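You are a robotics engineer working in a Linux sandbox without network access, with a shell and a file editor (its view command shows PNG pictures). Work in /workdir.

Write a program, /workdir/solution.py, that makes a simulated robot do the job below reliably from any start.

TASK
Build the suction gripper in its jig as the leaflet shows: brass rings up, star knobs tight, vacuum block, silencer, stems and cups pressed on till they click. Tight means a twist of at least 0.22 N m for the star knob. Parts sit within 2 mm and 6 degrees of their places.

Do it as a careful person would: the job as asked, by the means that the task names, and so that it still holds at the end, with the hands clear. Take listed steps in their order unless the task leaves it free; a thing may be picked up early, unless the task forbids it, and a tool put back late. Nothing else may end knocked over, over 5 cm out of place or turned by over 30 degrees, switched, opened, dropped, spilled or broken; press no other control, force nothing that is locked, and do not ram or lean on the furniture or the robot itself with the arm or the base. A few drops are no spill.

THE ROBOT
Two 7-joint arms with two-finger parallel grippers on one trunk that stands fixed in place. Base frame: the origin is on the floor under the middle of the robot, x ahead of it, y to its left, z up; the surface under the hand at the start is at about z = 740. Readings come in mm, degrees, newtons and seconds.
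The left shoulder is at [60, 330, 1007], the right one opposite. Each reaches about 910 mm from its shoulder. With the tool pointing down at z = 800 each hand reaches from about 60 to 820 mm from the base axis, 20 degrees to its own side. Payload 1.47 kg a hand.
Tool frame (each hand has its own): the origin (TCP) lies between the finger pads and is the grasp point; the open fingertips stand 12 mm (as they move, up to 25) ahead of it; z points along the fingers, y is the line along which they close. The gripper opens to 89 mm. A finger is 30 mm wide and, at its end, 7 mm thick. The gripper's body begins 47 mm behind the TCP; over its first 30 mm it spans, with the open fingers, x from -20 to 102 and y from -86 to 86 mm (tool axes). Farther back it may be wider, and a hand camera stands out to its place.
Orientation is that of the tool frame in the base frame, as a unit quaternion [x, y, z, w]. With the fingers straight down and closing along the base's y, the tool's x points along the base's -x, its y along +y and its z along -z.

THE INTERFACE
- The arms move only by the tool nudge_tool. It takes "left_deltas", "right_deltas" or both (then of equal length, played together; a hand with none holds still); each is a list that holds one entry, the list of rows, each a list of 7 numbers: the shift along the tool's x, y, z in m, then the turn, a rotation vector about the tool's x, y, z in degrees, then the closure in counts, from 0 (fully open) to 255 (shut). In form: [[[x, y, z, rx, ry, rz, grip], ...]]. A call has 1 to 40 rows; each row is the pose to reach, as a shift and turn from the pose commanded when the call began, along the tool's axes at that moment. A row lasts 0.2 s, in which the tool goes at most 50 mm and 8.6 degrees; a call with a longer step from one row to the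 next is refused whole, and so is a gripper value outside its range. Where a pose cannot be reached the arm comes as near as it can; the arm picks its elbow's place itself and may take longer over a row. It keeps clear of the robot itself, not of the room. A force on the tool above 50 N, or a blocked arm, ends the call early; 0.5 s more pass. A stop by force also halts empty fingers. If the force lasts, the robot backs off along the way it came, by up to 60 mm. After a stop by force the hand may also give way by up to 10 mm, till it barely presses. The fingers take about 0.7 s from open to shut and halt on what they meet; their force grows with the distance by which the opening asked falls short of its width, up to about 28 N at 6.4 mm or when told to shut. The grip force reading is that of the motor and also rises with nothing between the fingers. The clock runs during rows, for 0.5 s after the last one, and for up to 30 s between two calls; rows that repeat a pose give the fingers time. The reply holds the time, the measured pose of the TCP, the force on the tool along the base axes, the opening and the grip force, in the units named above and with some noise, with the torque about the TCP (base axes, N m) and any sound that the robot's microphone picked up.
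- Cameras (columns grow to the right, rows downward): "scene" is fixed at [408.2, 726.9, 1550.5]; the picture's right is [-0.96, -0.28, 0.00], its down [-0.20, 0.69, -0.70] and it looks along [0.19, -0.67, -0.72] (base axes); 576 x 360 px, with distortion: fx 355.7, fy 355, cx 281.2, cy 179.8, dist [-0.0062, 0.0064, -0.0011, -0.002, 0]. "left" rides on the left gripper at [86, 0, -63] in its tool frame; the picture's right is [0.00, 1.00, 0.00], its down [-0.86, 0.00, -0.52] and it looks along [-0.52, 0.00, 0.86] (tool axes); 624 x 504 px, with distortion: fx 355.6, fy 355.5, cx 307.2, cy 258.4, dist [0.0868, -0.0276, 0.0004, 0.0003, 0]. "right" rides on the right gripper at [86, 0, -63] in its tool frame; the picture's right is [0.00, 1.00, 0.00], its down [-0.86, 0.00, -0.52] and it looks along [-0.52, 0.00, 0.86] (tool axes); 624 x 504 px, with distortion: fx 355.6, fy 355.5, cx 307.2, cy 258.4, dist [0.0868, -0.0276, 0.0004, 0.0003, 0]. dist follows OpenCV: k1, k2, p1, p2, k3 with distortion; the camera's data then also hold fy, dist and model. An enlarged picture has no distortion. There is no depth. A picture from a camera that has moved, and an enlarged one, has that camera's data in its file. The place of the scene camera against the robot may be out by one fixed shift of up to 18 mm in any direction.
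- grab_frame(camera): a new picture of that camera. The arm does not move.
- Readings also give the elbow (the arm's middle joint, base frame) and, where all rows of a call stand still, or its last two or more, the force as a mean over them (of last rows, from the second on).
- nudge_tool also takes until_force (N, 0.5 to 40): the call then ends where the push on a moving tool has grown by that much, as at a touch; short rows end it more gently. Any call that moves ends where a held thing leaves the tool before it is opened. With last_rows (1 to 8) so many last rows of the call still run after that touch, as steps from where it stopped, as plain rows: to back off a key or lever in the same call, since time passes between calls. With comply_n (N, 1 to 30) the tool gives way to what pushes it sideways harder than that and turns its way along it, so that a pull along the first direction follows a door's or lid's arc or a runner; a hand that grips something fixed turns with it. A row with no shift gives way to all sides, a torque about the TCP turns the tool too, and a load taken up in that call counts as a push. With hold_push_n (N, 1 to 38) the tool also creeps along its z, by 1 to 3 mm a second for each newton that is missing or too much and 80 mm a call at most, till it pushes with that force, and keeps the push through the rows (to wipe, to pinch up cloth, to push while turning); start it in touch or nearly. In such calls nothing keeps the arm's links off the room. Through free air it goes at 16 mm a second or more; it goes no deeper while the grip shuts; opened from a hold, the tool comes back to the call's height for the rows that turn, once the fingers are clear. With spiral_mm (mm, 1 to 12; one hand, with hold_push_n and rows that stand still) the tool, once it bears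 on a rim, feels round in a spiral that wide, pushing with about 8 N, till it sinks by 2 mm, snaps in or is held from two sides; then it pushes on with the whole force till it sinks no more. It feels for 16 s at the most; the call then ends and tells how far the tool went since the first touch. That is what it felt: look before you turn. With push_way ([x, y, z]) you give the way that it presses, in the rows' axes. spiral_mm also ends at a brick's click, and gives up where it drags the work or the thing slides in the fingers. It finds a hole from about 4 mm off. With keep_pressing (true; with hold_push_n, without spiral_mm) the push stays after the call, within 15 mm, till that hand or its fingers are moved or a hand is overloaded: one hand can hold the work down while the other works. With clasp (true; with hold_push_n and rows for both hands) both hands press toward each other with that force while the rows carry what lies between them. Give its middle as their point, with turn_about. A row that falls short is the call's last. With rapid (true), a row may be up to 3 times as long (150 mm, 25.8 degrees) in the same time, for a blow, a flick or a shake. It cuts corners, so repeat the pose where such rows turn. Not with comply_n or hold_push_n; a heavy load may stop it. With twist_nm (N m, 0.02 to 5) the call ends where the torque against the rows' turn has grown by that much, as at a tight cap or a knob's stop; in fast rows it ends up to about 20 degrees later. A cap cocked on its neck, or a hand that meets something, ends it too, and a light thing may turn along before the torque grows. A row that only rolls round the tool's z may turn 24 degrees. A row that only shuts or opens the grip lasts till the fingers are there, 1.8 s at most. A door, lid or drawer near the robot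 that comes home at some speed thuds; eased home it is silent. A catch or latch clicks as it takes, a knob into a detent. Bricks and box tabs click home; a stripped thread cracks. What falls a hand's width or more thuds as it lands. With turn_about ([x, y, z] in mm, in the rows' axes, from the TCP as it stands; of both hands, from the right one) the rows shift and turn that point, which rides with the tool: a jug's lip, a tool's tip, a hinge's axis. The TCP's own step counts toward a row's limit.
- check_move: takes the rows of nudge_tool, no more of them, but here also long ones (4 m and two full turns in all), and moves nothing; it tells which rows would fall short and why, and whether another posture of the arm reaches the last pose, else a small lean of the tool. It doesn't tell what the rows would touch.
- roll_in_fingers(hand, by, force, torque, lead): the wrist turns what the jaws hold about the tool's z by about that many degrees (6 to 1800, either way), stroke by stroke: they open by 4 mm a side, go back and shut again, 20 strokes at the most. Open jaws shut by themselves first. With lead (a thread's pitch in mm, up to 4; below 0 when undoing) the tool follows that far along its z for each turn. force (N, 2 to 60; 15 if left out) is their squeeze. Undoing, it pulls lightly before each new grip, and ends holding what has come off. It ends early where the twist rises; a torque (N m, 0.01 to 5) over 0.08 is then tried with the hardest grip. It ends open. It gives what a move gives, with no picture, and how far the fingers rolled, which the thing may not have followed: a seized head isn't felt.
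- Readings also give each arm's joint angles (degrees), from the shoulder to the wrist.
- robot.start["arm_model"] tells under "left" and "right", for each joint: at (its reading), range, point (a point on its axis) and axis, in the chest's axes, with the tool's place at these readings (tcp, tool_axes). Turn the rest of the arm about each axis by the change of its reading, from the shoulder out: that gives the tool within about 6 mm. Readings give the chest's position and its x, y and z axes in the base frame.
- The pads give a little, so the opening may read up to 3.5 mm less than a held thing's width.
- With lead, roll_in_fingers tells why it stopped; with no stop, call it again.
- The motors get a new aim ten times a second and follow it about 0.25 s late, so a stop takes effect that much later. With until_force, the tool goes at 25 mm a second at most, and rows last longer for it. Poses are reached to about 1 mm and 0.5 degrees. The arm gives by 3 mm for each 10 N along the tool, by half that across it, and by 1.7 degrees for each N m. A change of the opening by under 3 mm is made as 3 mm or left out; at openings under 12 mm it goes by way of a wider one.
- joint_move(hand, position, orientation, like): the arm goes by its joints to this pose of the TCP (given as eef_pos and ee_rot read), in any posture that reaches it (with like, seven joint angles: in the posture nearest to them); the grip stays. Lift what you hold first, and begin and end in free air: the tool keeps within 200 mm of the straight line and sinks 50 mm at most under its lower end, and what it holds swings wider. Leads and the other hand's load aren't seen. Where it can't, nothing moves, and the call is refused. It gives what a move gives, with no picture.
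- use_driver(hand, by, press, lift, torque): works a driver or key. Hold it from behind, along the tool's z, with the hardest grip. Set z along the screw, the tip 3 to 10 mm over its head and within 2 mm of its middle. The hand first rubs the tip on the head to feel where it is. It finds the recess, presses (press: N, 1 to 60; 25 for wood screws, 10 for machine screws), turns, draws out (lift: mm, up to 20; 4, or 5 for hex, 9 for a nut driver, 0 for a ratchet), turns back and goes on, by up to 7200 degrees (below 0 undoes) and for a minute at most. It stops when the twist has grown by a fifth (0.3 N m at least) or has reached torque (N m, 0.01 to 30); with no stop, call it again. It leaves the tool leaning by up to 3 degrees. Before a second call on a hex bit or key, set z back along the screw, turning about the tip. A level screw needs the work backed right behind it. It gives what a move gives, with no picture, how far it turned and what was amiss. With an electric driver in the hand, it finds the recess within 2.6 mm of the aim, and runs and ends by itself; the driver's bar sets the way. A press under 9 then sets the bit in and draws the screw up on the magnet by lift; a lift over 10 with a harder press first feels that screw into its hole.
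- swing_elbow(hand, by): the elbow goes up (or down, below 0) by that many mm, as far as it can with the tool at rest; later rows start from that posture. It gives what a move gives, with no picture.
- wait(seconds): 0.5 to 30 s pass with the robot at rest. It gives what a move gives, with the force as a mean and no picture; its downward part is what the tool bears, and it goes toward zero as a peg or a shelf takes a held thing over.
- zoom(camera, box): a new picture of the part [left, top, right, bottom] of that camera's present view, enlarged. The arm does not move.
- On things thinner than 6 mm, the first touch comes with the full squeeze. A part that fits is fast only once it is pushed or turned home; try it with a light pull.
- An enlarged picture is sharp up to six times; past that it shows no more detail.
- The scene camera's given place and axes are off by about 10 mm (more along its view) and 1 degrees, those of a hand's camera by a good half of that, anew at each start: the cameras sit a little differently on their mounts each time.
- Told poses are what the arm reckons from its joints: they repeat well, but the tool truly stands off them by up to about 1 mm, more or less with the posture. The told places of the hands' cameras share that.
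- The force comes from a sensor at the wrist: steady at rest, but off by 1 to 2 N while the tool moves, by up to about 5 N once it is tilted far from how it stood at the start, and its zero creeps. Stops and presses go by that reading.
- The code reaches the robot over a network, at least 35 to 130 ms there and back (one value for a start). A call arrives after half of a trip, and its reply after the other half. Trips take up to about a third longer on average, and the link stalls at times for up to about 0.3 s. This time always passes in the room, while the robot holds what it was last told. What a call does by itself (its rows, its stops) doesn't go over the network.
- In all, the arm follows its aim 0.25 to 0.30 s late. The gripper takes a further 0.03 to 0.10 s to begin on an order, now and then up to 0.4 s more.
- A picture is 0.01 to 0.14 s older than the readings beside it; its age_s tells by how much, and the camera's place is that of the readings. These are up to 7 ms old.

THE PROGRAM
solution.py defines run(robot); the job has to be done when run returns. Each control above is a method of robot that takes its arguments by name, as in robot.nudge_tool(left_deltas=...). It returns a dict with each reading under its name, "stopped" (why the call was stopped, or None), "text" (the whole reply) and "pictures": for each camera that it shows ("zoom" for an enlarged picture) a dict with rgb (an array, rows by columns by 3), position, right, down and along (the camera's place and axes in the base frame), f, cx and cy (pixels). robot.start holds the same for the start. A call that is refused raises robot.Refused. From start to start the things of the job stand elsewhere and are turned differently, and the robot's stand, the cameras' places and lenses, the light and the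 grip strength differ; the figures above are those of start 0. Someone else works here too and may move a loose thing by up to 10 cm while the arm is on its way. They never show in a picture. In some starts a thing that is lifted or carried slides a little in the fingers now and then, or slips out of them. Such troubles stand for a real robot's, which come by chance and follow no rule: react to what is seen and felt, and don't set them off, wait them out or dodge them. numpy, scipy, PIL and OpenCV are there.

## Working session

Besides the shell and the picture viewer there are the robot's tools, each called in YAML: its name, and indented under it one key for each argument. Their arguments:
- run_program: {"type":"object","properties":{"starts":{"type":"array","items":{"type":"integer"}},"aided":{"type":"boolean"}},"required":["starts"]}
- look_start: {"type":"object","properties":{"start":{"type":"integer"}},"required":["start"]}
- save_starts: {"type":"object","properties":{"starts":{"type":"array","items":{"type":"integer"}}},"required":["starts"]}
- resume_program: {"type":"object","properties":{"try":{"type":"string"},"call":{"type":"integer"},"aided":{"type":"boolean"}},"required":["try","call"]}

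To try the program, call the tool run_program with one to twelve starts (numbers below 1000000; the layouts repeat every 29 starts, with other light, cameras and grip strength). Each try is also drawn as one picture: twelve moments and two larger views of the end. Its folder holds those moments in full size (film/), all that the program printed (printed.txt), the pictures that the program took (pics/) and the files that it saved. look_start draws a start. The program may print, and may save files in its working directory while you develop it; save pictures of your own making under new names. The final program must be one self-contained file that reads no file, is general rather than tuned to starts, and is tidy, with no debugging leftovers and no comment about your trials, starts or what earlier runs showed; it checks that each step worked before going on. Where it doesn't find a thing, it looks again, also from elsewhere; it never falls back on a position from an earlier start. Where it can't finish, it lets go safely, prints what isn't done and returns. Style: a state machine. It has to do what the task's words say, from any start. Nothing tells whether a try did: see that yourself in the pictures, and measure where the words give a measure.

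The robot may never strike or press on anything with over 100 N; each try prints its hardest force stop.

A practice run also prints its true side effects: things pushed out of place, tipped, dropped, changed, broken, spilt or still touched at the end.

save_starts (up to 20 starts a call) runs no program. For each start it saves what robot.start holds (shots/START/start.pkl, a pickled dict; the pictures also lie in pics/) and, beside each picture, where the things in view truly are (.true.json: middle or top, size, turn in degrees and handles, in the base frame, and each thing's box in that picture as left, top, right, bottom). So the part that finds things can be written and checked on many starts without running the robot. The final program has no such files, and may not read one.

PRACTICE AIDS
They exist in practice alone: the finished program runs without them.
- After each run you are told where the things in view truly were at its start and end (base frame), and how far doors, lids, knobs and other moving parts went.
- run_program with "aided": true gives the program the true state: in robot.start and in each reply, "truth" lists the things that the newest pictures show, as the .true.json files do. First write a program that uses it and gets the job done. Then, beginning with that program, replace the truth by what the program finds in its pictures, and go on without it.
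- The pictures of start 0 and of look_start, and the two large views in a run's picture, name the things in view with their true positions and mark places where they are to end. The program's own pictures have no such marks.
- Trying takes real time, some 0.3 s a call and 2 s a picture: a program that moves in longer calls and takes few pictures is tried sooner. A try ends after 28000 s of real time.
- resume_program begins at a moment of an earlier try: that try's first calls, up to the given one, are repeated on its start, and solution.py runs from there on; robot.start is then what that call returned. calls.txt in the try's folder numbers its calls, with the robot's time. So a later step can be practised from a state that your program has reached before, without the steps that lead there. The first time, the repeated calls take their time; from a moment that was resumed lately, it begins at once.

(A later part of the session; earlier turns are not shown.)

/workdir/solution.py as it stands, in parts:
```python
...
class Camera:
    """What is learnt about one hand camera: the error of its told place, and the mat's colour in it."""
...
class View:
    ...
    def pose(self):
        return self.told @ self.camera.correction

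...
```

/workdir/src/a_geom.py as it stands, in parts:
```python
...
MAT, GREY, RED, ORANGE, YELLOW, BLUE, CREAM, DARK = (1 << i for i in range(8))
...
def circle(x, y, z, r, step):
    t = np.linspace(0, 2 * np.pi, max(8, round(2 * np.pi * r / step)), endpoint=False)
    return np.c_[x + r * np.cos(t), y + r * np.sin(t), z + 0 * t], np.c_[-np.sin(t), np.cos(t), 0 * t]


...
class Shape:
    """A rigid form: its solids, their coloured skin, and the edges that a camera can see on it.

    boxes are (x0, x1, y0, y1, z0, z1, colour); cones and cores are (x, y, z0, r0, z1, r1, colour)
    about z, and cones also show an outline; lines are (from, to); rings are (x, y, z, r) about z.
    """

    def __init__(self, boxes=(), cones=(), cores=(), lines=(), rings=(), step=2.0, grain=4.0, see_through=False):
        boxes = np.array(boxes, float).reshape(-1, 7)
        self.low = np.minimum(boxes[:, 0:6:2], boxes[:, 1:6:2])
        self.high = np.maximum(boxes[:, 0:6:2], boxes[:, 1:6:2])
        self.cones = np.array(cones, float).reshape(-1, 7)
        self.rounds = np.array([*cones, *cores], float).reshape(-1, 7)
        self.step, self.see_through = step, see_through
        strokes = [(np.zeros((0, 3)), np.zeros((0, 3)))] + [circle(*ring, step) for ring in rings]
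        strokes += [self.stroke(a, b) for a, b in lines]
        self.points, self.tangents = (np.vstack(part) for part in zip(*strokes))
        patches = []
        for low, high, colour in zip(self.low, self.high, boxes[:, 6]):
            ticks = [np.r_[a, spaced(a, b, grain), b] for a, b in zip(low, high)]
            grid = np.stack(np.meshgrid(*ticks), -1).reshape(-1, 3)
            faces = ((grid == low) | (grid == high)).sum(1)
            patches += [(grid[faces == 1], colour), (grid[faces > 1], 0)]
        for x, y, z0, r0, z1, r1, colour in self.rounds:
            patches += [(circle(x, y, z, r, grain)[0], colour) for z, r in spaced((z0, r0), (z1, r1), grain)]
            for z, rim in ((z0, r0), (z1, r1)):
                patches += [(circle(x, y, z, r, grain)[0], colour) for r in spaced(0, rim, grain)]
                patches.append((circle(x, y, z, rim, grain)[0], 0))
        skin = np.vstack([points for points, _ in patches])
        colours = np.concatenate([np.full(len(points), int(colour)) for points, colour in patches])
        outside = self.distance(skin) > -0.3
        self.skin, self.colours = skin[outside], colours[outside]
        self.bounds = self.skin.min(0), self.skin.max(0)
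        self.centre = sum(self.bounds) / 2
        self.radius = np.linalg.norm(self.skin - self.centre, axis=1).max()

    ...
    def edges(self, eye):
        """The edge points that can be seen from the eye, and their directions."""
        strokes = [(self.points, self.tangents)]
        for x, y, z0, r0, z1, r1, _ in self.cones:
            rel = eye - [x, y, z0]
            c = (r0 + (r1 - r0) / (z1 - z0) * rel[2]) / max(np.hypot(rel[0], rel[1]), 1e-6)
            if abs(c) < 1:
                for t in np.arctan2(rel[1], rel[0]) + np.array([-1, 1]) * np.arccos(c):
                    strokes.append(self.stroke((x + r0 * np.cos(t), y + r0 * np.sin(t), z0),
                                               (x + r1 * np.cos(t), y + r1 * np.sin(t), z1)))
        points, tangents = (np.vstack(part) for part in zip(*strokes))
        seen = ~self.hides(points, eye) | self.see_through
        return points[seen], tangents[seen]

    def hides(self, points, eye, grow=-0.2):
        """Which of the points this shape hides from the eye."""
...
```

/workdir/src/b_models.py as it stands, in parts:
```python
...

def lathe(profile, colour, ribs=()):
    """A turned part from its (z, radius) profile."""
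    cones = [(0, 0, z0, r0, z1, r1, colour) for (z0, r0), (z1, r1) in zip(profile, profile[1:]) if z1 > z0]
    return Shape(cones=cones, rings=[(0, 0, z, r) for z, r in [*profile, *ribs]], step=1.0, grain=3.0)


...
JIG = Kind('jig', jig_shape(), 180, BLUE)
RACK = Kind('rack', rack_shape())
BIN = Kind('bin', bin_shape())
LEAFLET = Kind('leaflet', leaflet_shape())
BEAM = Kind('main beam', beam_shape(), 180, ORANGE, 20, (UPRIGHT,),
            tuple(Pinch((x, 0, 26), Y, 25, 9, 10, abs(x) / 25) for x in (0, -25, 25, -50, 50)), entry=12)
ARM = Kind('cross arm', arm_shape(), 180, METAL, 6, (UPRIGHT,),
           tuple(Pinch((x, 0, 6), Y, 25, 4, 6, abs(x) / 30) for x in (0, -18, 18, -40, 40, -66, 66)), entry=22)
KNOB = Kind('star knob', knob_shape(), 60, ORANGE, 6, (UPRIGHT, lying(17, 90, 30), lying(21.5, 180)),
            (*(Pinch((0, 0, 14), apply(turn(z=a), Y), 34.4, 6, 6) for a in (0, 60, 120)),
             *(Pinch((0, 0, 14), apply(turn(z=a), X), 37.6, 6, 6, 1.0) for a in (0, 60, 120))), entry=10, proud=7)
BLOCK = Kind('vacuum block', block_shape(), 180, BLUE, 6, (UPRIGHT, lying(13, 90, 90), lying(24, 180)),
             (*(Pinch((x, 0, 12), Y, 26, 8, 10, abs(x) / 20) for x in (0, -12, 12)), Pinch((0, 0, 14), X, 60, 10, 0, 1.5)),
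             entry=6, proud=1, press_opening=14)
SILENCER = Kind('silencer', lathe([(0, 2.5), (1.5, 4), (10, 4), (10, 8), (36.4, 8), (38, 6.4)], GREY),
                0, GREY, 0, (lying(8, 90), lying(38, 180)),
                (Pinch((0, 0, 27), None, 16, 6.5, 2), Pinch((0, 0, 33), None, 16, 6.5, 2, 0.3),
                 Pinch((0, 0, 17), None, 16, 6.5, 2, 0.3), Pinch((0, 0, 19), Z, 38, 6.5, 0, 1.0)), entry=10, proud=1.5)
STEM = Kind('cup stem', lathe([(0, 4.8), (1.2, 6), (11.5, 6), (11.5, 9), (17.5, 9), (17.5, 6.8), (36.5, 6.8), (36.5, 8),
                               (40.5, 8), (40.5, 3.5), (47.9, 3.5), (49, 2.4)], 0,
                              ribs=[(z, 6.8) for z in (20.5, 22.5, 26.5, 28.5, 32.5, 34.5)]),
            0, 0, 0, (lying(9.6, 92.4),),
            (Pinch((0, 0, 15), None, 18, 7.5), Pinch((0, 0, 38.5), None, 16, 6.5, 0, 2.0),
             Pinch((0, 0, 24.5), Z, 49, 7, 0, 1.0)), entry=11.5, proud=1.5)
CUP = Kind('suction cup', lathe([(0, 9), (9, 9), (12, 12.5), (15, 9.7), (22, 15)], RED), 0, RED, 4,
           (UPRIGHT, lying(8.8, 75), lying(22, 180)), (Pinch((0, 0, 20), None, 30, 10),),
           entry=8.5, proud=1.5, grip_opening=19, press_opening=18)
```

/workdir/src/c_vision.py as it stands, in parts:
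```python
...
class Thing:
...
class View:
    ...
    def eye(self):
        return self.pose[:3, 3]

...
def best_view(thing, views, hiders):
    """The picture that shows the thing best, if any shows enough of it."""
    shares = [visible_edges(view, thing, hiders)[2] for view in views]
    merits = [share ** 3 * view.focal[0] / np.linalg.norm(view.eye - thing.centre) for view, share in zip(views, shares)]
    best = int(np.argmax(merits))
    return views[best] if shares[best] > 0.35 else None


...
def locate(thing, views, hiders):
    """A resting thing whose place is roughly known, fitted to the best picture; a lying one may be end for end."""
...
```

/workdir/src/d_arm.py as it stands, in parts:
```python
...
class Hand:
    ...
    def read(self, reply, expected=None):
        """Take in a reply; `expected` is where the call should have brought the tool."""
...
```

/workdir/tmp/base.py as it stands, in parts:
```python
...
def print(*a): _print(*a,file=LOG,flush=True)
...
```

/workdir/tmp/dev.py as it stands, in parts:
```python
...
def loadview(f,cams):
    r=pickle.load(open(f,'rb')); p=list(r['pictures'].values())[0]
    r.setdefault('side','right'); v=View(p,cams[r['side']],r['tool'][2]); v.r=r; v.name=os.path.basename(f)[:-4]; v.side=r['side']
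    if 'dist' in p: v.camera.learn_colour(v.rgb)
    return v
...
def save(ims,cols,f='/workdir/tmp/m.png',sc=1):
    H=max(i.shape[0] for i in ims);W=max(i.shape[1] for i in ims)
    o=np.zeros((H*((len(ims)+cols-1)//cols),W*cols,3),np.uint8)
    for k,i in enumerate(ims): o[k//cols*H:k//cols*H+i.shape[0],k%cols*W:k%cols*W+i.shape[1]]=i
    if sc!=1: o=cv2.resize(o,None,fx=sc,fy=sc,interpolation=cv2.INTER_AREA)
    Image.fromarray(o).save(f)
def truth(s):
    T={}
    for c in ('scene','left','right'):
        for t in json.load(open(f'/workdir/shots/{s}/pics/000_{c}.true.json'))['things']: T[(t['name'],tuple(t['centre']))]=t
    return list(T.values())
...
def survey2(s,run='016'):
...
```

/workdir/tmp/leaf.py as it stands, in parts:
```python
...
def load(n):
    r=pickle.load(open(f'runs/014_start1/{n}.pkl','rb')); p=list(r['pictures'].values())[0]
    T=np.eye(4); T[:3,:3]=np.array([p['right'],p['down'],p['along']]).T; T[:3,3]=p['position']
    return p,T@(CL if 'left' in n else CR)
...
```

```bash
cd /workdir && cat src/d_arm.py src/e_bench.py
```

```text
# ------------------------------------------------------------------ arms

SHOULDER = {'left': np.array([60.0, 330.0, 1007.0]), 'right': np.array([60.0, -330.0, 1007.0])}
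SPIN = {'left': -1, 'right': 1}
LINKS = np.array([(0, 0, 0), (0, 0, 0), (0, 0, 0), (52.5, 0, 293), (-77.5, 0, 342.5), (0, 0, 0), (-76, 0, 97)])
FLANGE = shift(z=149.8) @ turn(z=180)
JOINT_LOW = np.array([-175, -116, -175, -3, -175, -95, -175])
JOINT_HIGH = np.array([175, 118, 175, 181, 175, 178, 175])
FULL_OPENING = 88.9


def solve_arm(side, poses, swivel=0.0):
    """Joint angles for tool poses, with the elbow swung outward by `swivel`, and the room left to the limits."""
    poses = np.asarray(poses).reshape(-1, 4, 4)
    shoulder, spin, z = SHOULDER[side], SPIN[side], poses[:, :3, 2]
    upper, lower = np.linalg.norm(LINKS[3]), np.linalg.norm(LINKS[4])
    base = poses[:, :3, 3] - (LINKS[6, 2] + FLANGE[2, 3]) * z
    wrist = base - 38 * unit(base - shoulder)
    for _ in range(14):
        reach, line, before = np.linalg.norm(wrist - shoulder, axis=1), unit(wrist - shoulder), wrist
        span = np.clip(reach, 60, upper + lower - 0.01)
        above = unit(UP - line * line[:, 2:])
        bend = above * np.cos(np.radians(swivel)) - spin * np.cross(above, line) * np.sin(np.radians(swivel))
        along = (upper ** 2 - lower ** 2 + span ** 2) / (2 * span)
        elbow = shoulder + line * along[:, None] + bend * np.sqrt(np.maximum(upper ** 2 - along ** 2, 0))[:, None]
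        axis4, way = np.cross(bend, line), unit(wrist - elbow)
        axis5 = (way * LINKS[4, 2] - np.cross(axis4, way) * LINKS[4, 0]) / lower
        axis6 = unit(np.cross(axis5, z))
        offset = np.cross(axis6, z)
        wrist = base - LINKS[6, 0] * offset
    way = unit(elbow - shoulder)
    axis3 = (way * LINKS[3, 2] - np.cross(axis4, way) * LINKS[3, 0]) / upper
    lean = np.where(dot(axis3, line * [1, 1, 0]) > 0, 1, -1)
    azimuth = np.arctan2(lean * axis3[:, 1], lean * axis3[:, 0])
    axis2 = np.c_[-np.sin(azimuth), np.cos(azimuth), 0 * azimuth]

    def angle(a, b, axis):
        return np.degrees(np.arctan2(dot(np.cross(a, b), axis), dot(a, b)))

    joints = np.c_[spin * np.degrees(azimuth), angle(UP, axis3, axis2), spin * angle(axis2, axis4, axis3),
                   (angle(axis3, axis5, axis4) + 90) % 360 - 90, spin * angle(axis4, axis6, axis5),
                   angle(axis5, z, axis6), spin * angle(offset, -poses[:, :3, 0], z)]
    room = np.minimum(joints - JOINT_LOW, JOINT_HIGH - joints).min(1)
    room = np.minimum.reduce([room, (648 - reach) / 1.5, (reach - 205) / 2, joints[:, 5] - 5])
    return joints, np.where(np.linalg.norm(wrist - before, axis=1) < 0.5, room, -1)


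def arm_frames(side, joints):
    """The tool's pose, the elbow and the wrist at these joint angles."""
    pose, origins = shift(*SHOULDER[side]), []
    for i, (link, angle) in enumerate(zip(LINKS, joints)):
        pose = pose @ shift(*link) @ (turn(y=angle) if i % 2 else turn(z=SPIN[side] * angle))
        origins.append(pose[:3, 3])
    return pose @ FLANGE, origins[3], origins[5]


def pointing(position, way, camera_side):
    """The tool pose with the fingers along `way` and the camera toward `camera_side`."""
    z = unit(way)
    y = unit(np.cross(z, camera_side))
    pose = shift(*position)
    pose[:3, :3] = np.array([np.cross(y, z), y, z]).T
    return pose


def raised(pose, height):
    return shift(z=height) @ pose


class Setback(Exception):
    """A step did not go as planned."""


class Dropped(Setback):
    """The held part is no longer between the fingers."""


class Hand:
    """One arm: its readings, the pose that it was last told to reach, and its camera."""

    def __init__(self, robot, side):
        self.robot, self.side = robot, side
        self.camera = Camera()
        self.bias = np.zeros(3)
        self.closure = 0.0
        self.held = None
        self.aim = None
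        self.read(robot.start)
        self.first_view = self.view_of(robot.start['pictures'][side])

    def read(self, reply, expected=None):
        """Take in a reply; `expected` is where the call should have brought the tool."""
        side = self.side
        self.pose = shift(*(np.array(reply[side + '_eef_pos']) + self.bias))
        self.pose[:3, :3] = Rotation.from_quat(reply[side + '_ee_rot']).as_matrix()
        self.joints = np.array(reply[side + '_joint angles'])
        self.force = np.array(reply[side + '_force'])
        self.opening = reply[side + '_opening']
        self.stopped = reply['stopped'] or ''
        self.text = reply['text']
        miss = None if expected is None or self.stopped else vector(inv(expected) @ self.pose)
        if miss is None or np.linalg.norm(miss) > 2.5:
            self.aim = self.pose.copy()
        else:
            self.aim = expected @ small(0.25 * miss)

    def heard(self, *sounds):
        lines = [line for line in self.text.splitlines() if line.startswith('heard')]
        return any(sound in line for line in lines for sound in sounds)

    def check_hold(self):
        if self.held and (self.opening < self.held.least_opening or 'left the tool' in self.stopped):
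            raise Dropped('a part slipped out of the fingers')

    def follow(self, poses, **options):
        """Run the tool through poses that lie one row apart; says whether it got to the end."""
        for start in range(0, len(poses), 40):
            chunk, back = poses[start:start + 40], inv(self.aim)
            rows = [[*(vector(back @ pose) * [1e-3, 1e-3, 1e-3, 1, 1, 1]).tolist(), self.closure] for pose in chunk]
            self.read(self.robot.nudge_tool(**{self.side + '_deltas': [rows]}, **options), chunk[-1])
            self.check_hold()
            if self.stopped:
                return False
        return True

    def glide(self, goal, speed=150.0, **options):
        """Move in a straight line, at so many mm a second."""
        way = vector(inv(self.aim) @ goal)
        count = int(max(1, np.ceil(np.linalg.norm(way[:3]) / (0.2 * speed)), np.ceil(np.linalg.norm(way[3:]) / 8)))
        return self.follow([self.aim @ small(way * min(i / count, 1)) for i in range(1, count + 2)], **options)

    def jump(self, goal, joints):
        """Move by the joints, into the given posture."""
        try:
            reply = self.robot.joint_move(hand=self.side, position=(goal[:3, 3] - self.bias).tolist(), like=joints.tolist(),
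                                          orientation=Rotation.from_matrix(goal[:3, :3]).as_quat().tolist())
        except self.robot.Refused:
            return False
        self.read(reply, goal)
        self.check_hold()
        return not self.stopped

    def aim_fingers(self, opening):
        """Set the opening that the next rows ask for."""
        self.closure = float(np.clip(255 * (1 - opening / FULL_OPENING), 0, 255))

    def move_fingers(self, opening):
        self.aim_fingers(opening)
        self.follow([self.aim] * 2)

    def view_of(self, picture):
        view = View(picture, self.camera, self.opening)
        change = view.tool[:3, 3] - self.pose[:3, 3]
        if np.linalg.norm(change) < 4:
            self.bias += change
            self.pose, self.aim = shift(*change) @ self.pose, shift(*change) @ self.aim
        if view.wide:
            self.camera.learn_colour(view.rgb)
        return view

    def look(self):
        return self.view_of(self.robot.grab_frame(camera=self.side)['pictures'][self.side])

    def zoom(self, view, point, size):
        """An enlarged picture, `size` mm high, of a point that the view shows."""
        local = apply(inv(view.pose), point)
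        frame = np.array(view.rgb.shape[1::-1])
        half = np.clip(size / 2 * view.focal[0] / local[2], frame[1] / 12, frame[1] / 2 - 1) * frame / frame[1]
        middle = np.clip(view.pixels(local), half, frame - half)
        box = [int(edge) for edge in (*(middle - half), *(middle + half))]
        return self.view_of(self.robot.zoom(camera=self.side, box=box)['pictures']['zoom'])


# ------------------------------------------------------------------ the bench

LIKELY = 0.42
PARTS = {BEAM: 1, ARM: 2, KNOB: 2, BLOCK: 1, SILENCER: 1, STEM: 4, CUP: 4}
LOOKALIKES = ((BEAM,), (KNOB,), (BLOCK,), (CUP,), (ARM,), (SILENCER, STEM))


class Bench:
    """What is known about the things on the bench."""

    def __init__(self, jig):
        self.jig = jig
        self.fixtures, self.built, self.loose, self.mistaken = [], [], [], []
        self.mat = np.array([jig.pose[:2, 3] - 150, jig.pose[:2, 3] + 150])

    def things(self, *without):
        return [t for t in (self.jig, *self.fixtures, *self.built, *self.loose) if t not in without]

    def missing(self, kind):
        return PARTS[kind] - sum(t.kind is kind for t in self.built + self.loose)

    def holds(self, points):
        """Which points lie over the part of the bench where things can be."""
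        return ((points[:, :2] > self.mat[0] - (20, 140)) & (points[:, :2] < self.mat[1] + (170, 140))).all(1)

    def map_out(self, views):
        """Find the mat, and the things that stand around the jig."""
        cells = []
        for view in views:
            level = view.level(400, 4.0)
            green = cv2.erode((level.colours & MAT > 0).astype(np.uint8), np.ones((7, 7))) > 0
            cells.append(np.rint(spots(view, level, green, TABLE)[:, :2] / 10))
        cells = np.unique(np.vstack(cells), axis=0)
        if len(cells) > 1000:
            self.mat = 10 * np.percentile(cells, (1.5, 98.5), axis=0) + [[-18], [18]]
        for kind, middle, extent, turns, grain in ((RACK, (50, -270), (60, 60), 6, 2.0), (BIN, (320, -450), (70, 70), 8, 3.0),
                                                   (LEAFLET, (220, 0), (130, 260), 18, 4.0)):
            yaws = heading(self.jig.pose[:, 0]) + np.arange(-turns, turns + 1, 2)
            thing = sweep_region(kind, views, apply(self.jig.pose, (*middle, 0)), extent, yaws, grain)
            thing.pose = fit([thing], views, (5, 5, 0.01, 0.01, 0.01, 2), 1.5 * grain, self.things()) @ thing.pose
            self.fixtures.append(thing)

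    def confirm(self, views, parts):
        """Fit these loose parts anew where the pictures show them well, and forget those that are gone."""
        for part in list(parts):
            others = self.things(part)
            if max(visible_edges(view, part, others)[2] for view in views) > 0.6:
                seen = locate(part, views, others)
                if seen.quality > LIKELY:
                    part.pose, part.quality = seen.pose, seen.quality
                else:
                    self.loose.remove(part)

    def find(self, views, rest=0, support=TABLE, allowed=None):
        """Search the pictures for the missing parts, lying in their first, second or third way."""
        for kinds in LOOKALIKES:
            if not any(self.missing(kind) for kind in kinds):
                continue
            found = [thing for kind in kinds if rest < len(kind.rests)
                     for thing in search(kind, kind.rests[rest], views, self.things(), allowed or self.holds, support,
                                         2 * self.missing(kind) + 2)]
            for thing in sorted(found, key=lambda t: -t.quality):
                if thing.quality > LIKELY and self.missing(thing.kind) and not any(overlap(thing, t) for t in self.things()):
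                    self.loose.append(thing)
```

```bash
cd /workdir && cat tmp/hook.py tmp/e6.py tmp/dev.py; ls runs | tail -30
```

```text
# ---- development hooks (not part of the final program)
import pickle as _pk, time as _tm
np.set_printoptions(suppress=True,precision=1,linewidth=220)
_LOG=open('log.txt','w'); _N=[0]; _T0=_tm.time()
def log(*a): __builtins__['print'](*a,file=_LOG,flush=True) if isinstance(__builtins__,dict) else __builtins__.print(*a,file=_LOG,flush=True)
_vo=Hand.view_of
def _view_of(self,p):
    b=self.bias.copy(); v=_vo(self,p); v.number=_N[0]
    ok,enc=cv2.imencode('.webp',p['rgb'],[cv2.IMWRITE_WEBP_QUALITY,101])
    _pk.dump(dict(pic={k:x for k,x in p.items() if k!='rgb'},enc=enc,side=self.side,opening=self.opening,pose=self.pose,bias=self.bias.copy(),corr=self.camera.correction,mat=self.camera.mat,joints=self.joints),open(f'v{_N[0]:03d}.pkl','wb'))
    log('   view',_N[0],self.side,'zoom' if 'dist' not in p else '','bias',self.bias); _N[0]+=1
    return v
Hand.view_of=_view_of
_rd=Hand.read
def _read(self,r,expected=None):
    _rd(self,r,expected)
    import sys
    fr=sys._getframe(1); names=[]
    while fr and len(names)<4:
        names.append(fr.f_code.co_name); fr=fr.f_back
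    extra=[l for l in r['text'].split('\n') if not l.startswith(('time_s','left','right','chest','truth','stops so far'))]
    extra=' '.join(extra).replace("; the commanded pose now lies on the row's line, as far along as the tool got",'').replace('the force on the tool changed by as much as was asked','TOUCH')
    e='' if expected is None else f'err {(self.pose-expected)[:3,3]}'
    log(r['time_s'],self.side[0],'<'.join(n for n in names if n not in('follow','glide')),self.pose[:3,3],e,'F',self.force,'op',self.opening,'J',self.joints.round().astype(int),extra)
Hand.read=_read
def go(h,T):
    q,room=solve_arm(h.side,T); ok=h.jump(T,q[0])
    if not ok or room[0]<3: log('FAILED',room,T[:3,3])
def overhead(x,y):
    cam=shift(x,y,TABLE+410); cam[:3,:3]=np.array([[0,-1,0],[-1,0,0],[0,0,-1.]]).T
    return cam@inv(MOUNT)
def run(robot):
    H={s:Hand(robot,s) for s in ('left','right')}
    anyw=lambda P:(P[:,0]>200)&(P[:,0]<1000)&(abs(P[:,1])<700)
    jig=max((t for h in H.values() for t in search(JIG,[h.first_view],[],anyw,[UPRIGHT])),key=lambda t:t.quality)
    J=jig.pose[:3,3]
    go(H['left'],overhead(380,450))
    for side,ys in (('right',(0,-215,-430)),('left',(20,230,440))):
        h=H[side]; out=unit((J-SHOULDER[side])*[1,1,0]); way=unit(0.27*out-UP)
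        T=pointing(J-245*way,way,out)
        for roll in (-135,-45,45,135):
            go(h,T@turn(z=roll)); h.look()
        for y in ys:
            go(h,overhead(J[0]+10,J[1]+y)); v=h.look()
            for dx in (-120,140): h.zoom(v,np.array([J[0]+dx,J[1]+y,TABLE]),290)
        if side=='right': go(h,overhead(380,-450))
import sys,glob,pickle,json,time,os
from PIL import Image
for _f in sorted(glob.glob('/workdir/src/[a-z]_*.py')):
    exec(compile(open(_f).read(),_f,'exec'))
np.set_printoptions(suppress=True,precision=2,linewidth=200)
def loadview(f,cams):
    r=pickle.load(open(f,'rb')); p=list(r['pictures'].values())[0]
    r.setdefault('side','right'); v=View(p,cams[r['side']],r['tool'][2]); v.r=r; v.name=os.path.basename(f)[:-4]; v.side=r['side']
    if 'dist' in p: v.camera.learn_colour(v.rgb)
    return v
def startviews(s,cams):
    d=pickle.load(open(f'/workdir/shots/{s}/start.pkl','rb')); out=[]
    for c in ('left','right'):
        v=View(d['pictures'][c],cams[c],d[c+'_opening']); v.camera.learn_colour(v.rgb); v.side=c; v.name='start'+c; out.append(v)
    return out
def draw(v,things,sc=1,im=None):
    im=cv2.resize(v.rgb if im is None else im,None,fx=sc,fy=sc,interpolation=cv2.INTER_LINEAR)
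    for t in things:
        P,Tn,_=visible_edges(v,t,[o for o in things if o is not t])
        if len(P)<3: continue
        M=inv(v.pose)@t.pose
        tol=max(1.0, 0.5*v.focal[0]/np.linalg.norm(apply(M,t.shape.centre)))
        _,_,off,w=match_edges(v,M,P,Tn,tol)
        for (a,b),o,k in zip((v.pixels(apply(M,P))+.5)*sc-.5,off,w):
            im[int(round(b)),int(round(a))]=(0,255,0) if abs(o)<tol and k>0 else (255,0,255)
    return im
PAL={MAT:(0,110,0),DARK:(40,40,90),GREY:(170,170,170),CREAM:(255,255,180),YELLOW:(255,255,0),ORANGE:(255,130,0),RED:(255,0,0),BLUE:(0,80,255)}
def classes(v,dist=400):
    L=v.level(dist,1.2); im=np.zeros((*L.colours.shape,3),np.uint8)
    for b,c in PAL.items(): im[(L.colours&b)>0]=c
    im[~L.valid]=(90,0,90); return im
def save(ims,cols,f='/workdir/tmp/m.png',sc=1):
    H=max(i.shape[0] for i in ims);W=max(i.shape[1] for i in ims)
    o=np.zeros((H*((len(ims)+cols-1)//cols),W*cols,3),np.uint8)
    for k,i in enumerate(ims): o[k//cols*H:k//cols*H+i.shape[0],k%cols*W:k%cols*W+i.shape[1]]=i
    if sc!=1: o=cv2.resize(o,None,fx=sc,fy=sc,interpolation=cv2.INTER_AREA)
    Image.fromarray(o).save(f)
def truth(s):
    T={}
    for c in ('scene','left','right'):
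        for t in json.load(open(f'/workdir/shots/{s}/pics/000_{c}.true.json'))['things']: T[(t['name'],tuple(t['centre']))]=t
    return list(T.values())
def loadv(f,cams):
    r=pickle.load(open(f,'rb')); p=dict(r['pic']); p['rgb']=cv2.imdecode(r['enc'],1)
    v=View(p,cams[r['side']],r['opening']); v.r=r; v.name=os.path.basename(f)[:-4]; v.side=r['side']
    if 'dist' in p: v.camera.learn_colour(v.rgb)
    return v
def loadrun(d,idx=None):
    cams={'left':Camera(),'right':Camera()}
    fs=sorted(glob.glob(d+'/v*.pkl'))
    if idx is not None: fs=[fs[i] for i in idx]
    return cams,[loadv(f,cams) for f in fs]
def survey(s):
    cams,V=loadrun(f'/workdir/runs/015_start{s}')
    c=pickle.load(open(f'/workdir/tmp/cal{s}.pkl','rb'))
    for k in c: cams[k].correction=c[k][0]
    return cams,V,Thing(JIG,c['right'][1])
def survey2(s,run='016'):
    cams,V=loadrun(f'/workdir/runs/{run}_start{s}',range(28)); f=f'/workdir/tmp/cal{run}_{s}.pkl'
    if not os.path.exists(f):
        anyw=lambda P:(P[:,0]>200)&(P[:,0]<1000)&(abs(P[:,1])<700)
        jig=max((t for v in V[:2] for t in search(JIG,UPRIGHT,[v],[],anyw,tries=2)),key=lambda t:t.quality); out={}
        for side,vs in (('right',V[2:7]),('left',V[15:20])):
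            j=calibrate(cams[side],vs,jig); out[side]=(cams[side].correction,j.pose)
        pickle.dump(out,open(f,'wb'))
    c=pickle.load(open(f,'rb'))
    for k in c: cams[k].correction=c[k][0]
    return cams,V,Thing(JIG,c['right'][1])
004_start1
005_start1
006_start1
007_start1
008_start1
009_start1
010_start1
011_start1
012_start1
013_start1
014_start0
014_start1
014_start2
015_start0
015_start1
015_start2
015_start3
015_start4
015_start5
015_start6
015_start7
015_start8
015_start9
016_start10
016_start11
016_start12
016_start19
016_start2
016_start6
016_start9
```

View /workdir/start0/pics/000_scene.png

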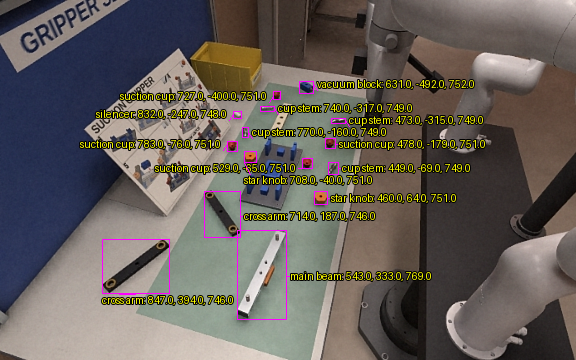

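```bash
cd /workdir && cat tmp/t6.py tmp/t12.py; python3 -c "
exec(open('tmp/dev.py').read())
for t in truth(0): print(t)
"; ls runs/009_start1 | head -50; ls tmp
```

```text
exec(open('/workdir/tmp/dev.py').read())
_search=search
def search(kind,*a,**k):
    t0=time.time(); f=_search(kind,*a,**k); f.sort(key=lambda t:-t.quality)
    if kind is JIG: return f
    tr=np.array([t['centre'] for t in T if t['name']==kind.name]).reshape(-1,3); n=PARTS[kind]
    print('  ',kind.name,len(tr),'%.1fs'%(time.time()-t0),' '.join('%.2f/%.0f'%(t.quality,np.linalg.norm(tr-t.centre,axis=1).min() if len(tr) else -1)+(' |' if i==n-1 else '') for i,t in enumerate(f[:n+2])),flush=True)
    return f
for s in map(int,sys.argv[1:]):
    cams,V,jig=survey2(s); J=jig.pose[:3,3]; T=truth(s)
    B=Bench(jig); t0=time.time(); B.map_out([v for v in V[2:] if v.wide])
    print(s,'mat',(B.mat-J[:2]).ravel().round(),[((vector(t.pose)-np.r_[J,0,0,0])[[0,1,5]].round(1).tolist(),round(t.quality,2)) for t in B.fixtures],apply(B.fixtures[2].pose,[96,0,0])[:2].round(),round(time.time()-t0))
    B.find(V[6:15]+V[19:])
    pickle.dump([(t.kind.name,t.pose,t.quality) for t in B.things()],open(f'/workdir/tmp/found{s}.pkl','wb'))
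exec(open('/workdir/tmp/dev.py').read())
K={k.name:k for k in (BEAM,ARM,KNOB,BLOCK,SILENCER,STEM,CUP,JIG,RACK,BIN,LEAFLET)}
for s in map(int,sys.argv[1:]):
    cams,V,jig=survey2(s); O=V[6:15]+V[19:]
    F=[Thing(K[n],p,q) for n,p,q in pickle.load(open(f'/workdir/tmp/found{s}.pkl','rb')) if n not in('cup stem',)]
    B=Bench(jig); B.mat=jig.pose[:2,3]+np.array([[-230,-500],[170,500]])
    tr=np.array([t['centre'] for t in truth(s) if t['name']=='cup stem']); t0=time.time()
    G=sorted([g for v in O if not v.wide for g in rib_guesses(v,STEM,STEM.rests[0],TABLE,lambda v,P:B.holds(P)&v.shows(P,F),6)],key=lambda g:-g[0])
    d=lambda p:np.linalg.norm(tr-apply(p,STEM.shape.centre),axis=1)
    print(s,'%.1f'%(time.time()-t0),' '.join('%.2f/%d:%.0f'%(e,d(p).argmin(),d(p).min()) for e,p in G[:12]))
    f=sorted(search(STEM,STEM.rests[0],O,F,B.holds,tries=7),key=lambda t:-t.quality)
    print('     ',' '.join('%.2f/%d:%.0f'%(t.quality,d(t.pose).argmin(),d(t.pose).min()) for t in f))
{'name': 'main beam', 'centre': [543.0, 333.0, 769.0], 'size': [230.0, 36.0, 58.0], 'yaw': 84.0, 'tilt': 0, 'foot_top_z': [740.0, 798.0]}
{'name': 'cross arm', 'centre': [714.0, 187.0, 746.0], 'size': [25.0, 170.0, 12.0], 'yaw': -131.0, 'tilt': 0, 'foot_top_z': [740.0, 752.0], 'box': [535, 344, 635, 414]}
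{'name': 'cross arm', 'centre': [847.0, 394.0, 746.0], 'size': [25.0, 170.0, 12.0], 'yaw': 155.0, 'tilt': 0, 'foot_top_z': [740.0, 752.0]}
{'name': 'cup stem', 'centre': [740.0, -317.0, 749.0], 'size': [18.0, 18.0, 49.0], 'yaw': -76.0, 'tilt': 92, 'foot_top_z': [737.0, 760.0], 'box': [233, 372, 255, 398]}
{'name': 'suction cup', 'centre': [783.0, -76.0, 751.0], 'size': [30.0, 30.0, 22.0], 'yaw': -116.0, 'tilt': 0, 'foot_top_z': [740.0, 762.0], 'box': [396, 396, 416, 419]}
{'name': 'cup stem', 'centre': [473.0, -315.0, 749.0], 'size': [18.0, 18.0, 49.0], 'yaw': 98.0, 'tilt': 92, 'foot_top_z': [737.0, 760.0], 'box': [210, 197, 238, 239]}
{'name': 'suction cup', 'centre': [727.0, -400.0, 751.0], 'size': [30.0, 30.0, 22.0], 'yaw': -54.0, 'tilt': 0, 'foot_top_z': [740.0, 762.0], 'box': [171, 370, 193, 394]}
{'name': 'star knob', 'centre': [460.0, 64.0, 751.0], 'size': [38.0, 38.0, 22.0], 'yaw': -134.0, 'tilt': 0, 'foot_top_z': [740.0, 762.0], 'box': [560, 190, 607, 228]}
{'name': 'cup stem', 'centre': [770.0, -160.0, 749.0], 'size': [18.0, 18.0, 49.0], 'yaw': -64.0, 'tilt': 92, 'foot_top_z': [739.0, 759.0], 'box': [334, 390, 365, 407]}
{'name': 'suction cup', 'centre': [529.0, -65.0, 751.0], 'size': [30.0, 30.0, 22.0], 'yaw': -42.0, 'tilt': 0, 'foot_top_z': [740.0, 762.0], 'box': [432, 252, 459, 279]}
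{'name': 'cup stem', 'centre': [449.0, -69.0, 749.0], 'size': [18.0, 18.0, 49.0], 'yaw': 150.0, 'tilt': 92, 'foot_top_z': [737.0, 760.0], 'box': [429, 186, 474, 210]}
{'name': 'suction cup', 'centre': [478.0, -179.0, 751.0], 'size': [30.0, 30.0, 22.0], 'yaw': 17.0, 'tilt': 0, 'foot_top_z': [740.0, 762.0], 'box': [334, 212, 362, 241]}
{'name': 'star knob', 'centre': [708.0, -40.0, 751.0], 'size': [38.0, 38.0, 22.0], 'yaw': -77.0, 'tilt': 0, 'foot_top_z': [740.0, 762.0], 'box': [423, 360, 452, 387]}
{'name': 'vacuum block', 'centre': [631.0, -492.0, 752.0], 'size': [60.0, 26.0, 24.0], 'yaw': 147.0, 'tilt': 0, 'foot_top_z': [740.0, 764.0], 'box': [79, 308, 121, 353]}
{'name': 'silencer', 'centre': [832.0, -247.0, 748.0], 'size': [16.0, 16.0, 38.0], 'yaw': -33.0, 'tilt': 90, 'foot_top_z': [740.0, 756.0], 'box': [284, 414, 302, 433]}
arm_a.pkl
arm_a.png
arm_b.pkl
arm_b.png
arm_c.pkl
arm_c.png
block_0.pkl
block_0.png
block_1.pkl
block_1.png
block_2.pkl
block_2.png
calls.txt
cup_0.pkl
cup_0.png
cup_1.pkl
cup_1.png
cup_2.pkl
cup_2.png
film
film.png
jigR110.pkl
jigR110.png
jigR20.pkl
jigR20.png
jigR200.pkl
jigR200.png
jigR290.pkl
jigR290.png
jigRfull.pkl
jigRfull.png
knob_0.pkl
knob_0.png
knob_1.pkl
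knob_1.png
knob_2.pkl
knob_2.png
log.txt
pics
printed.txt
sil_0.pkl
sil_0.png
sil_1.pkl
sil_1.png
sil_2.pkl
sil_2.png
solution.py
stem_0.pkl
stem_0.png
stem_1.pkl
ba0.py
base.py
cal0.pkl
cal016_10.pkl
cal016_11.pkl
cal016_12.pkl
cal016_19.pkl
cal016_2.pkl
cal016_6.pkl
cal016_9.pkl
cal1.pkl
cal2.pkl
cal3.pkl
cal4.pkl
cal5.pkl
cal6.pkl
cal7.pkl
cal8.pkl
cal9.pkl
col.py
dev.py
e1.py
e2.py
e3.py
e4.py
e5.py
e6.py
e_lib.py
fitjig.py
fitparts.py
found0.pkl
found1.pkl
found10.pkl
found11.pkl
found12.pkl
found19.pkl
found2.pkl
found3.pkl
found4.pkl
found5.pkl
found6.pkl
found7.pkl
found8.pkl
found9.pkl
fp2.py
hook.py
k1.py
kin.py
leaf.py
lg
m.png
m2.png
mont.py
o0.png
o1
o1.png
o2
ortho.py
ov.py
pm.py
poses1.pkl
rect.py
t1.py
t10.py
t11.py
t12.py
t13.py
t2.py
t3.py
t4.py
t5.py
t6.py
t7.py
t8.py
t9.py
truth.py
vis0.py
```

```bash
cd /workdir && cat > tmp/t14.py <<'EOF'
exec(open('/workdir/tmp/dev.py').read())
cams={'left':Camera(),'right':Camera()}
ims=[]
for n in ('cup_0','cup_1','cup_2'):
    v=loadview(f'/workdir/runs/009_start1/{n}.pkl',cams); print(n,v.eye,v.focal,v.wide,v.rgb.shape, v.pose[:3,2])
    ims.append(v.rgb)
save(ims,3)
EOF
python3 tmp/t14.py; cat runs/009_start1/solution.py | tail -60
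```

```text
cup_0 [ 420.5 -176.8  951. ] [1924.1 1924.1] False (503, 624, 3) [ 0.   -0.36 -0.93]
cup_1 [ 421.  -258.4  936.3] [1907.2 1907.2] False (503, 624, 3) [-0.    0.66 -0.75]
cup_2 [ 348.2 -383.2  841.5] [2147.5 2147.5] False (503, 624, 3) [ 0.34  0.94 -0.07]
    p=campose(A)
    u,v=proj(p,X); d=(np.array(X)-p['position'])@p['along']
    h=min(max(size/2*p['f']/d,42),250)
    w=h*624/504
    u=np.clip(u,w,624-w);v=np.clip(v,h,504-h)
    return snap(A.r,A.side,name,[int(x) for x in (u-w,v-h,u+w,v+h)],A)
def viewpose(X,dist,yaw=0,tilt=0,up=0.35):
    Rt=Rz(yaw)@Ry(-tilt)@DOWN
    d=unit(AL-up*DN)
    return np.array(X)-Rt@d*dist-Rt@CAM,Rt
LOG=open('log.txt','w') if __name__!='base' else None
_print=print
def print(*a): _print(*a,file=LOG,flush=True)
def G(w): return float(np.clip((88.9-w)/88.9*255,0,255))
def tipz(w): return float(np.interp(w,[0,19,44,68,89],[24.5,25,23.5,19,12]))
def raw(A,rows,tag='',**kw):
    """rows: base-frame shifts from the commanded pose"""
    rr=[[*(A.R.T@np.array(d[:3],float)/1000).tolist(),0,0,float(d[3]) if len(d)>3 else 0,A.grip] for d in rows]
    r=A.r.nudge_tool(**{A.side+'_deltas':[rr]},**kw); A.sync(r); A.show(r,tag); return r
def down(A,d,step=2,**kw):
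    n=int(np.ceil(d/step)); return raw(A,[(0,0,-d*(i+1)/n) for i in range(n)],'down',**kw)
def grip(A,w,n=2):
    A.grip=G(w); return raw(A,[(0,0,0)]*n,'grip')
def tr(robot,A,name):
    r=robot.grab_frame(camera=A.side)
    for t in r['truth'] if isinstance(r['truth'],list) else r['truth']['things']:
        if name in t['name']: print('   truth',t['name'],t['centre'],t['yaw'],t['tilt'],t['foot_top_z'])
def run(robot):
    L=Arm(robot,'left') if 'left_eef_pos' in robot.start else None
    if L is None:
        robot.start.update(robot.wait(seconds=0.5))
    L=Arm(robot,'left'); R=Arm(robot,'right')
    J=np.array([470,50,0.])
    r=robot.roll_in_fingers(hand='left',by=720,force=30,torque=0.3,lead=1.25); L.sync(r); L.show(r,'roll')
    tr(robot,L,'knob')
    L.grip=G(L.op); L.rel([0,0,100])
    X=[550,236]
    L.jump([*X,900],Rz(127)@DOWN); L.go([*X,900],g=G(45))
    zoomat(L,'arm_a',[*X,750],170)
    L.jump([*X,900],Rz(217)@DOWN); zoomat(L,'arm_b',[*X,750],170)
    L.jump([*X,900],Rz(307)@DOWN); zoomat(L,'arm_c',[*X,750],170)
    L.jump([*X,880],Rz(127)@DOWN)
    L.go([*X,740+2+25],step=20); grip(L,0,4)
    L.go([*X,880],step=20)
    L.go(J+[0,-85,880],Rz(180)@DOWN)
    L.go(J+[0,-85,740+2+25+78],step=20)
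    down(L,40,until_force=12)
    grip(L,40); L.rel([0,0,100]); tr(robot,L,'arm')
    X=[537,489,755]
    for i,(yaw,tilt) in enumerate(((60,-10),(150,10),(30,50))):
        p,Rt=viewpose(X,180 if tilt<40 else 230,yaw,tilt); L.jump(p,Rt); zoomat(L,f'knob_{i}',X,55)
    L.jump([300,450,1050],Rz(90)@DOWN)
    for yaw in (-20,-110,-200,-290):
        R.jump(J+[0,0,950],Rz(yaw)@DOWN); zoomat(R,f'jigR{-yaw}',J+[0,0,760],260)
        if yaw==-290: snap(robot,'right','jigRfull',A=R)
    for nm,X,sz,views in [('stem',[437,-277,749],60,((-95,-10),(-185,0),(-275,20))),('cup',[421,-183,751],50,((-90,-10),(-270,10),(-290,55))),('block',[360,-155,752],75,((-90,-10),(-200,10),(-290,50))),('sil',[584,-12,748],50,((-50,-10),(-140,0),(-230,10))),('stemb',[579,-356,749],60,((-90,-10),(-180,0)))]:
        for i,(yaw,tilt) in enumerate(views):
            p,Rt=viewpose(X,200 if tilt<40 else 230,yaw,tilt); R.jump(p,Rt); zoomat(R,f'{nm}_{i}',X,sz)
    R.jump([450,-200,950],Rz(-90)@DOWN)
    robot.wait(seconds=0.5)
```

View /workdir/tmp/m.png

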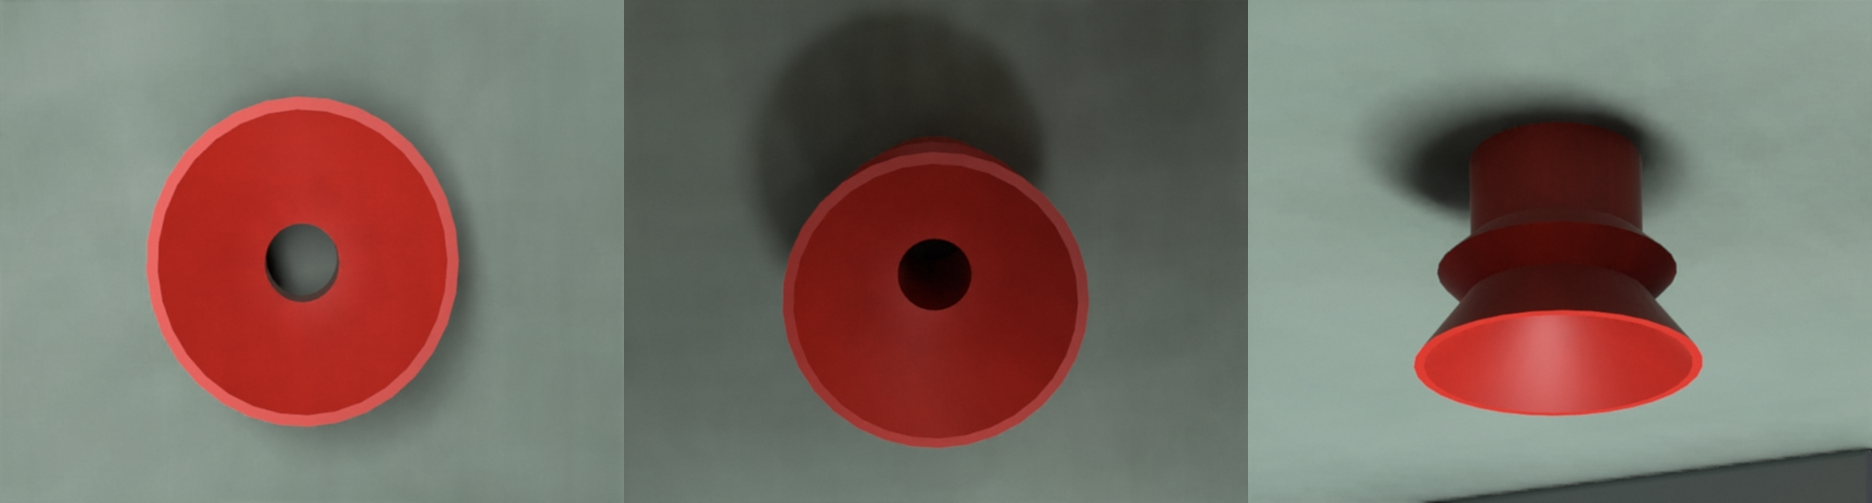

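```bash
cd /workdir && python3 - <<'EOF'
import re
p='src/a_geom.py'; s=open(p).read()
s=s.replace('''about z, and cones also show an outline; lines are (from, to); rings are (x, y, z, r) about z.
    """

    def __init__(self, boxes=(), cones=(), cores=(), lines=(), rings=(), step=2.0, grain=4.0, see_through=False):''','''about z, and cones also show an outline; lines are (from, to); rings are (x, y, z, r) about z;
    bores are rings that lie sunk in the top and show from above.
    """

    def __init__(self, boxes=(), cones=(), cores=(), lines=(), rings=(), bores=(), step=2.0, grain=4.0, see_through=False):''')
s=s.replace('''        self.step, self.see_through = step, see_through
''','''        self.step, self.see_through = step, see_through
        self.bores = [circle(*ring, step / 2) for ring in bores]
''')
s=s.replace('''        return points[seen], tangents[seen]

    def hides''','''        strokes = [(points[seen], tangents[seen])] + self.bores * bool(eye[2] > np.hypot(eye[0], eye[1]))
        return tuple(np.vstack(part) for part in zip(*strokes))

    def hides''')
open(p,'w').write(s)
p='src/b_models.py'; s=open(p).read()
s=s.replace("def lathe(profile, colour, ribs=()):","def lathe(profile, colour, ribs=(), bores=()):")
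s=s.replace("for z, r in [*profile, *ribs]], step=1.0, grain=3.0)","for z, r in [*profile, *ribs]], bores=bores, step=1.0, grain=3.0)")
open(p,'w').write(s)
EOF
cat > tmp/t15.py <<'EOF'
exec(open('/workdir/tmp/dev.py').read())
K={k.name:k for k in (BEAM,ARM,KNOB,BLOCK,SILENCER,STEM,CUP,JIG,RACK,BIN,LEAFLET)}
data=[]
for s in (2,6,9,10,11,12,19):
    cams,V,jig=survey2(s); O=V[6:15]+V[19:]
    F=[Thing(K[n],p,q) for n,p,q in pickle.load(open(f'/workdir/tmp/found{s}.pkl','rb'))]
    for t in F:
        if t.kind is CUP:
            oth=[o for o in F if o is not t]
            data.append((t,best_view(t,O,oth),oth))
for r in (15,14.7,14.4,14.1):
  for b in ((),((0,0,15.8,3.6),)):
    CUP.shape=lathe([(0, 9), (9, 9), (12, 12.5), (15, 9.7), (22, r)], RED,bores=b)
    q=np.array([locate(t,[v],o).quality for t,v,o in data]); print(r,bool(b),np.sort(q)[:6],q.mean().round(2))
EOF
python3 tmp/t15.py
```

```text
15 False [0.33 0.39 0.47 0.47 0.49 0.49] 0.63
15 True [0.52 0.56 0.58 0.58 0.6  0.61] 0.7
14.7 False [0.54 0.55 0.61 0.69 0.71 0.71] 0.78
14.7 True [0.64 0.76 0.77 0.78 0.78 0.79] 0.83
14.4 False [0.57 0.58 0.63 0.65 0.66 0.67] 0.82
14.4 True [0.73 0.74 0.76 0.77 0.79 0.81] 0.86
14.1 False [0.54 0.66 0.87 0.89 0.89 0.91] 0.93
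14.1 True [0.53 0.62 0.66 0.77 0.79 0.8 ] 0.85
```

```bash
cd /workdir && python3 - <<'EOF'
s=open('tmp/t15.py').read()
s=s[:s.index('for r in (15,')]+'''
for r,r2 in ((15,13.9),(14.9,13.9),(14.8,13.8),(14.7,13.7)):
    CUP.shape=lathe([(0, 9), (9, 9), (12, 12.5), (15, 9.7), (22, r)], RED,ribs=[(22,r2)],bores=((0,0,15.8,3.6),))
    q=np.array([locate(t,[v],o).quality for t,v,o in data]); print(r,r2,np.sort(q)[:6],q.mean().round(2))
'''
open('tmp/t15.py','w').write(s)
EOF
python3 tmp/t15.py
```

```text
15 13.9 [0.63 0.65 0.66 0.67 0.67 0.68] 0.71
14.9 13.9 [0.68 0.68 0.68 0.69 0.7  0.7 ] 0.73
14.8 13.8 [0.67 0.67 0.68 0.68 0.69 0.71] 0.74
14.7 13.7 [0.67 0.68 0.68 0.69 0.69 0.71] 0.75
```

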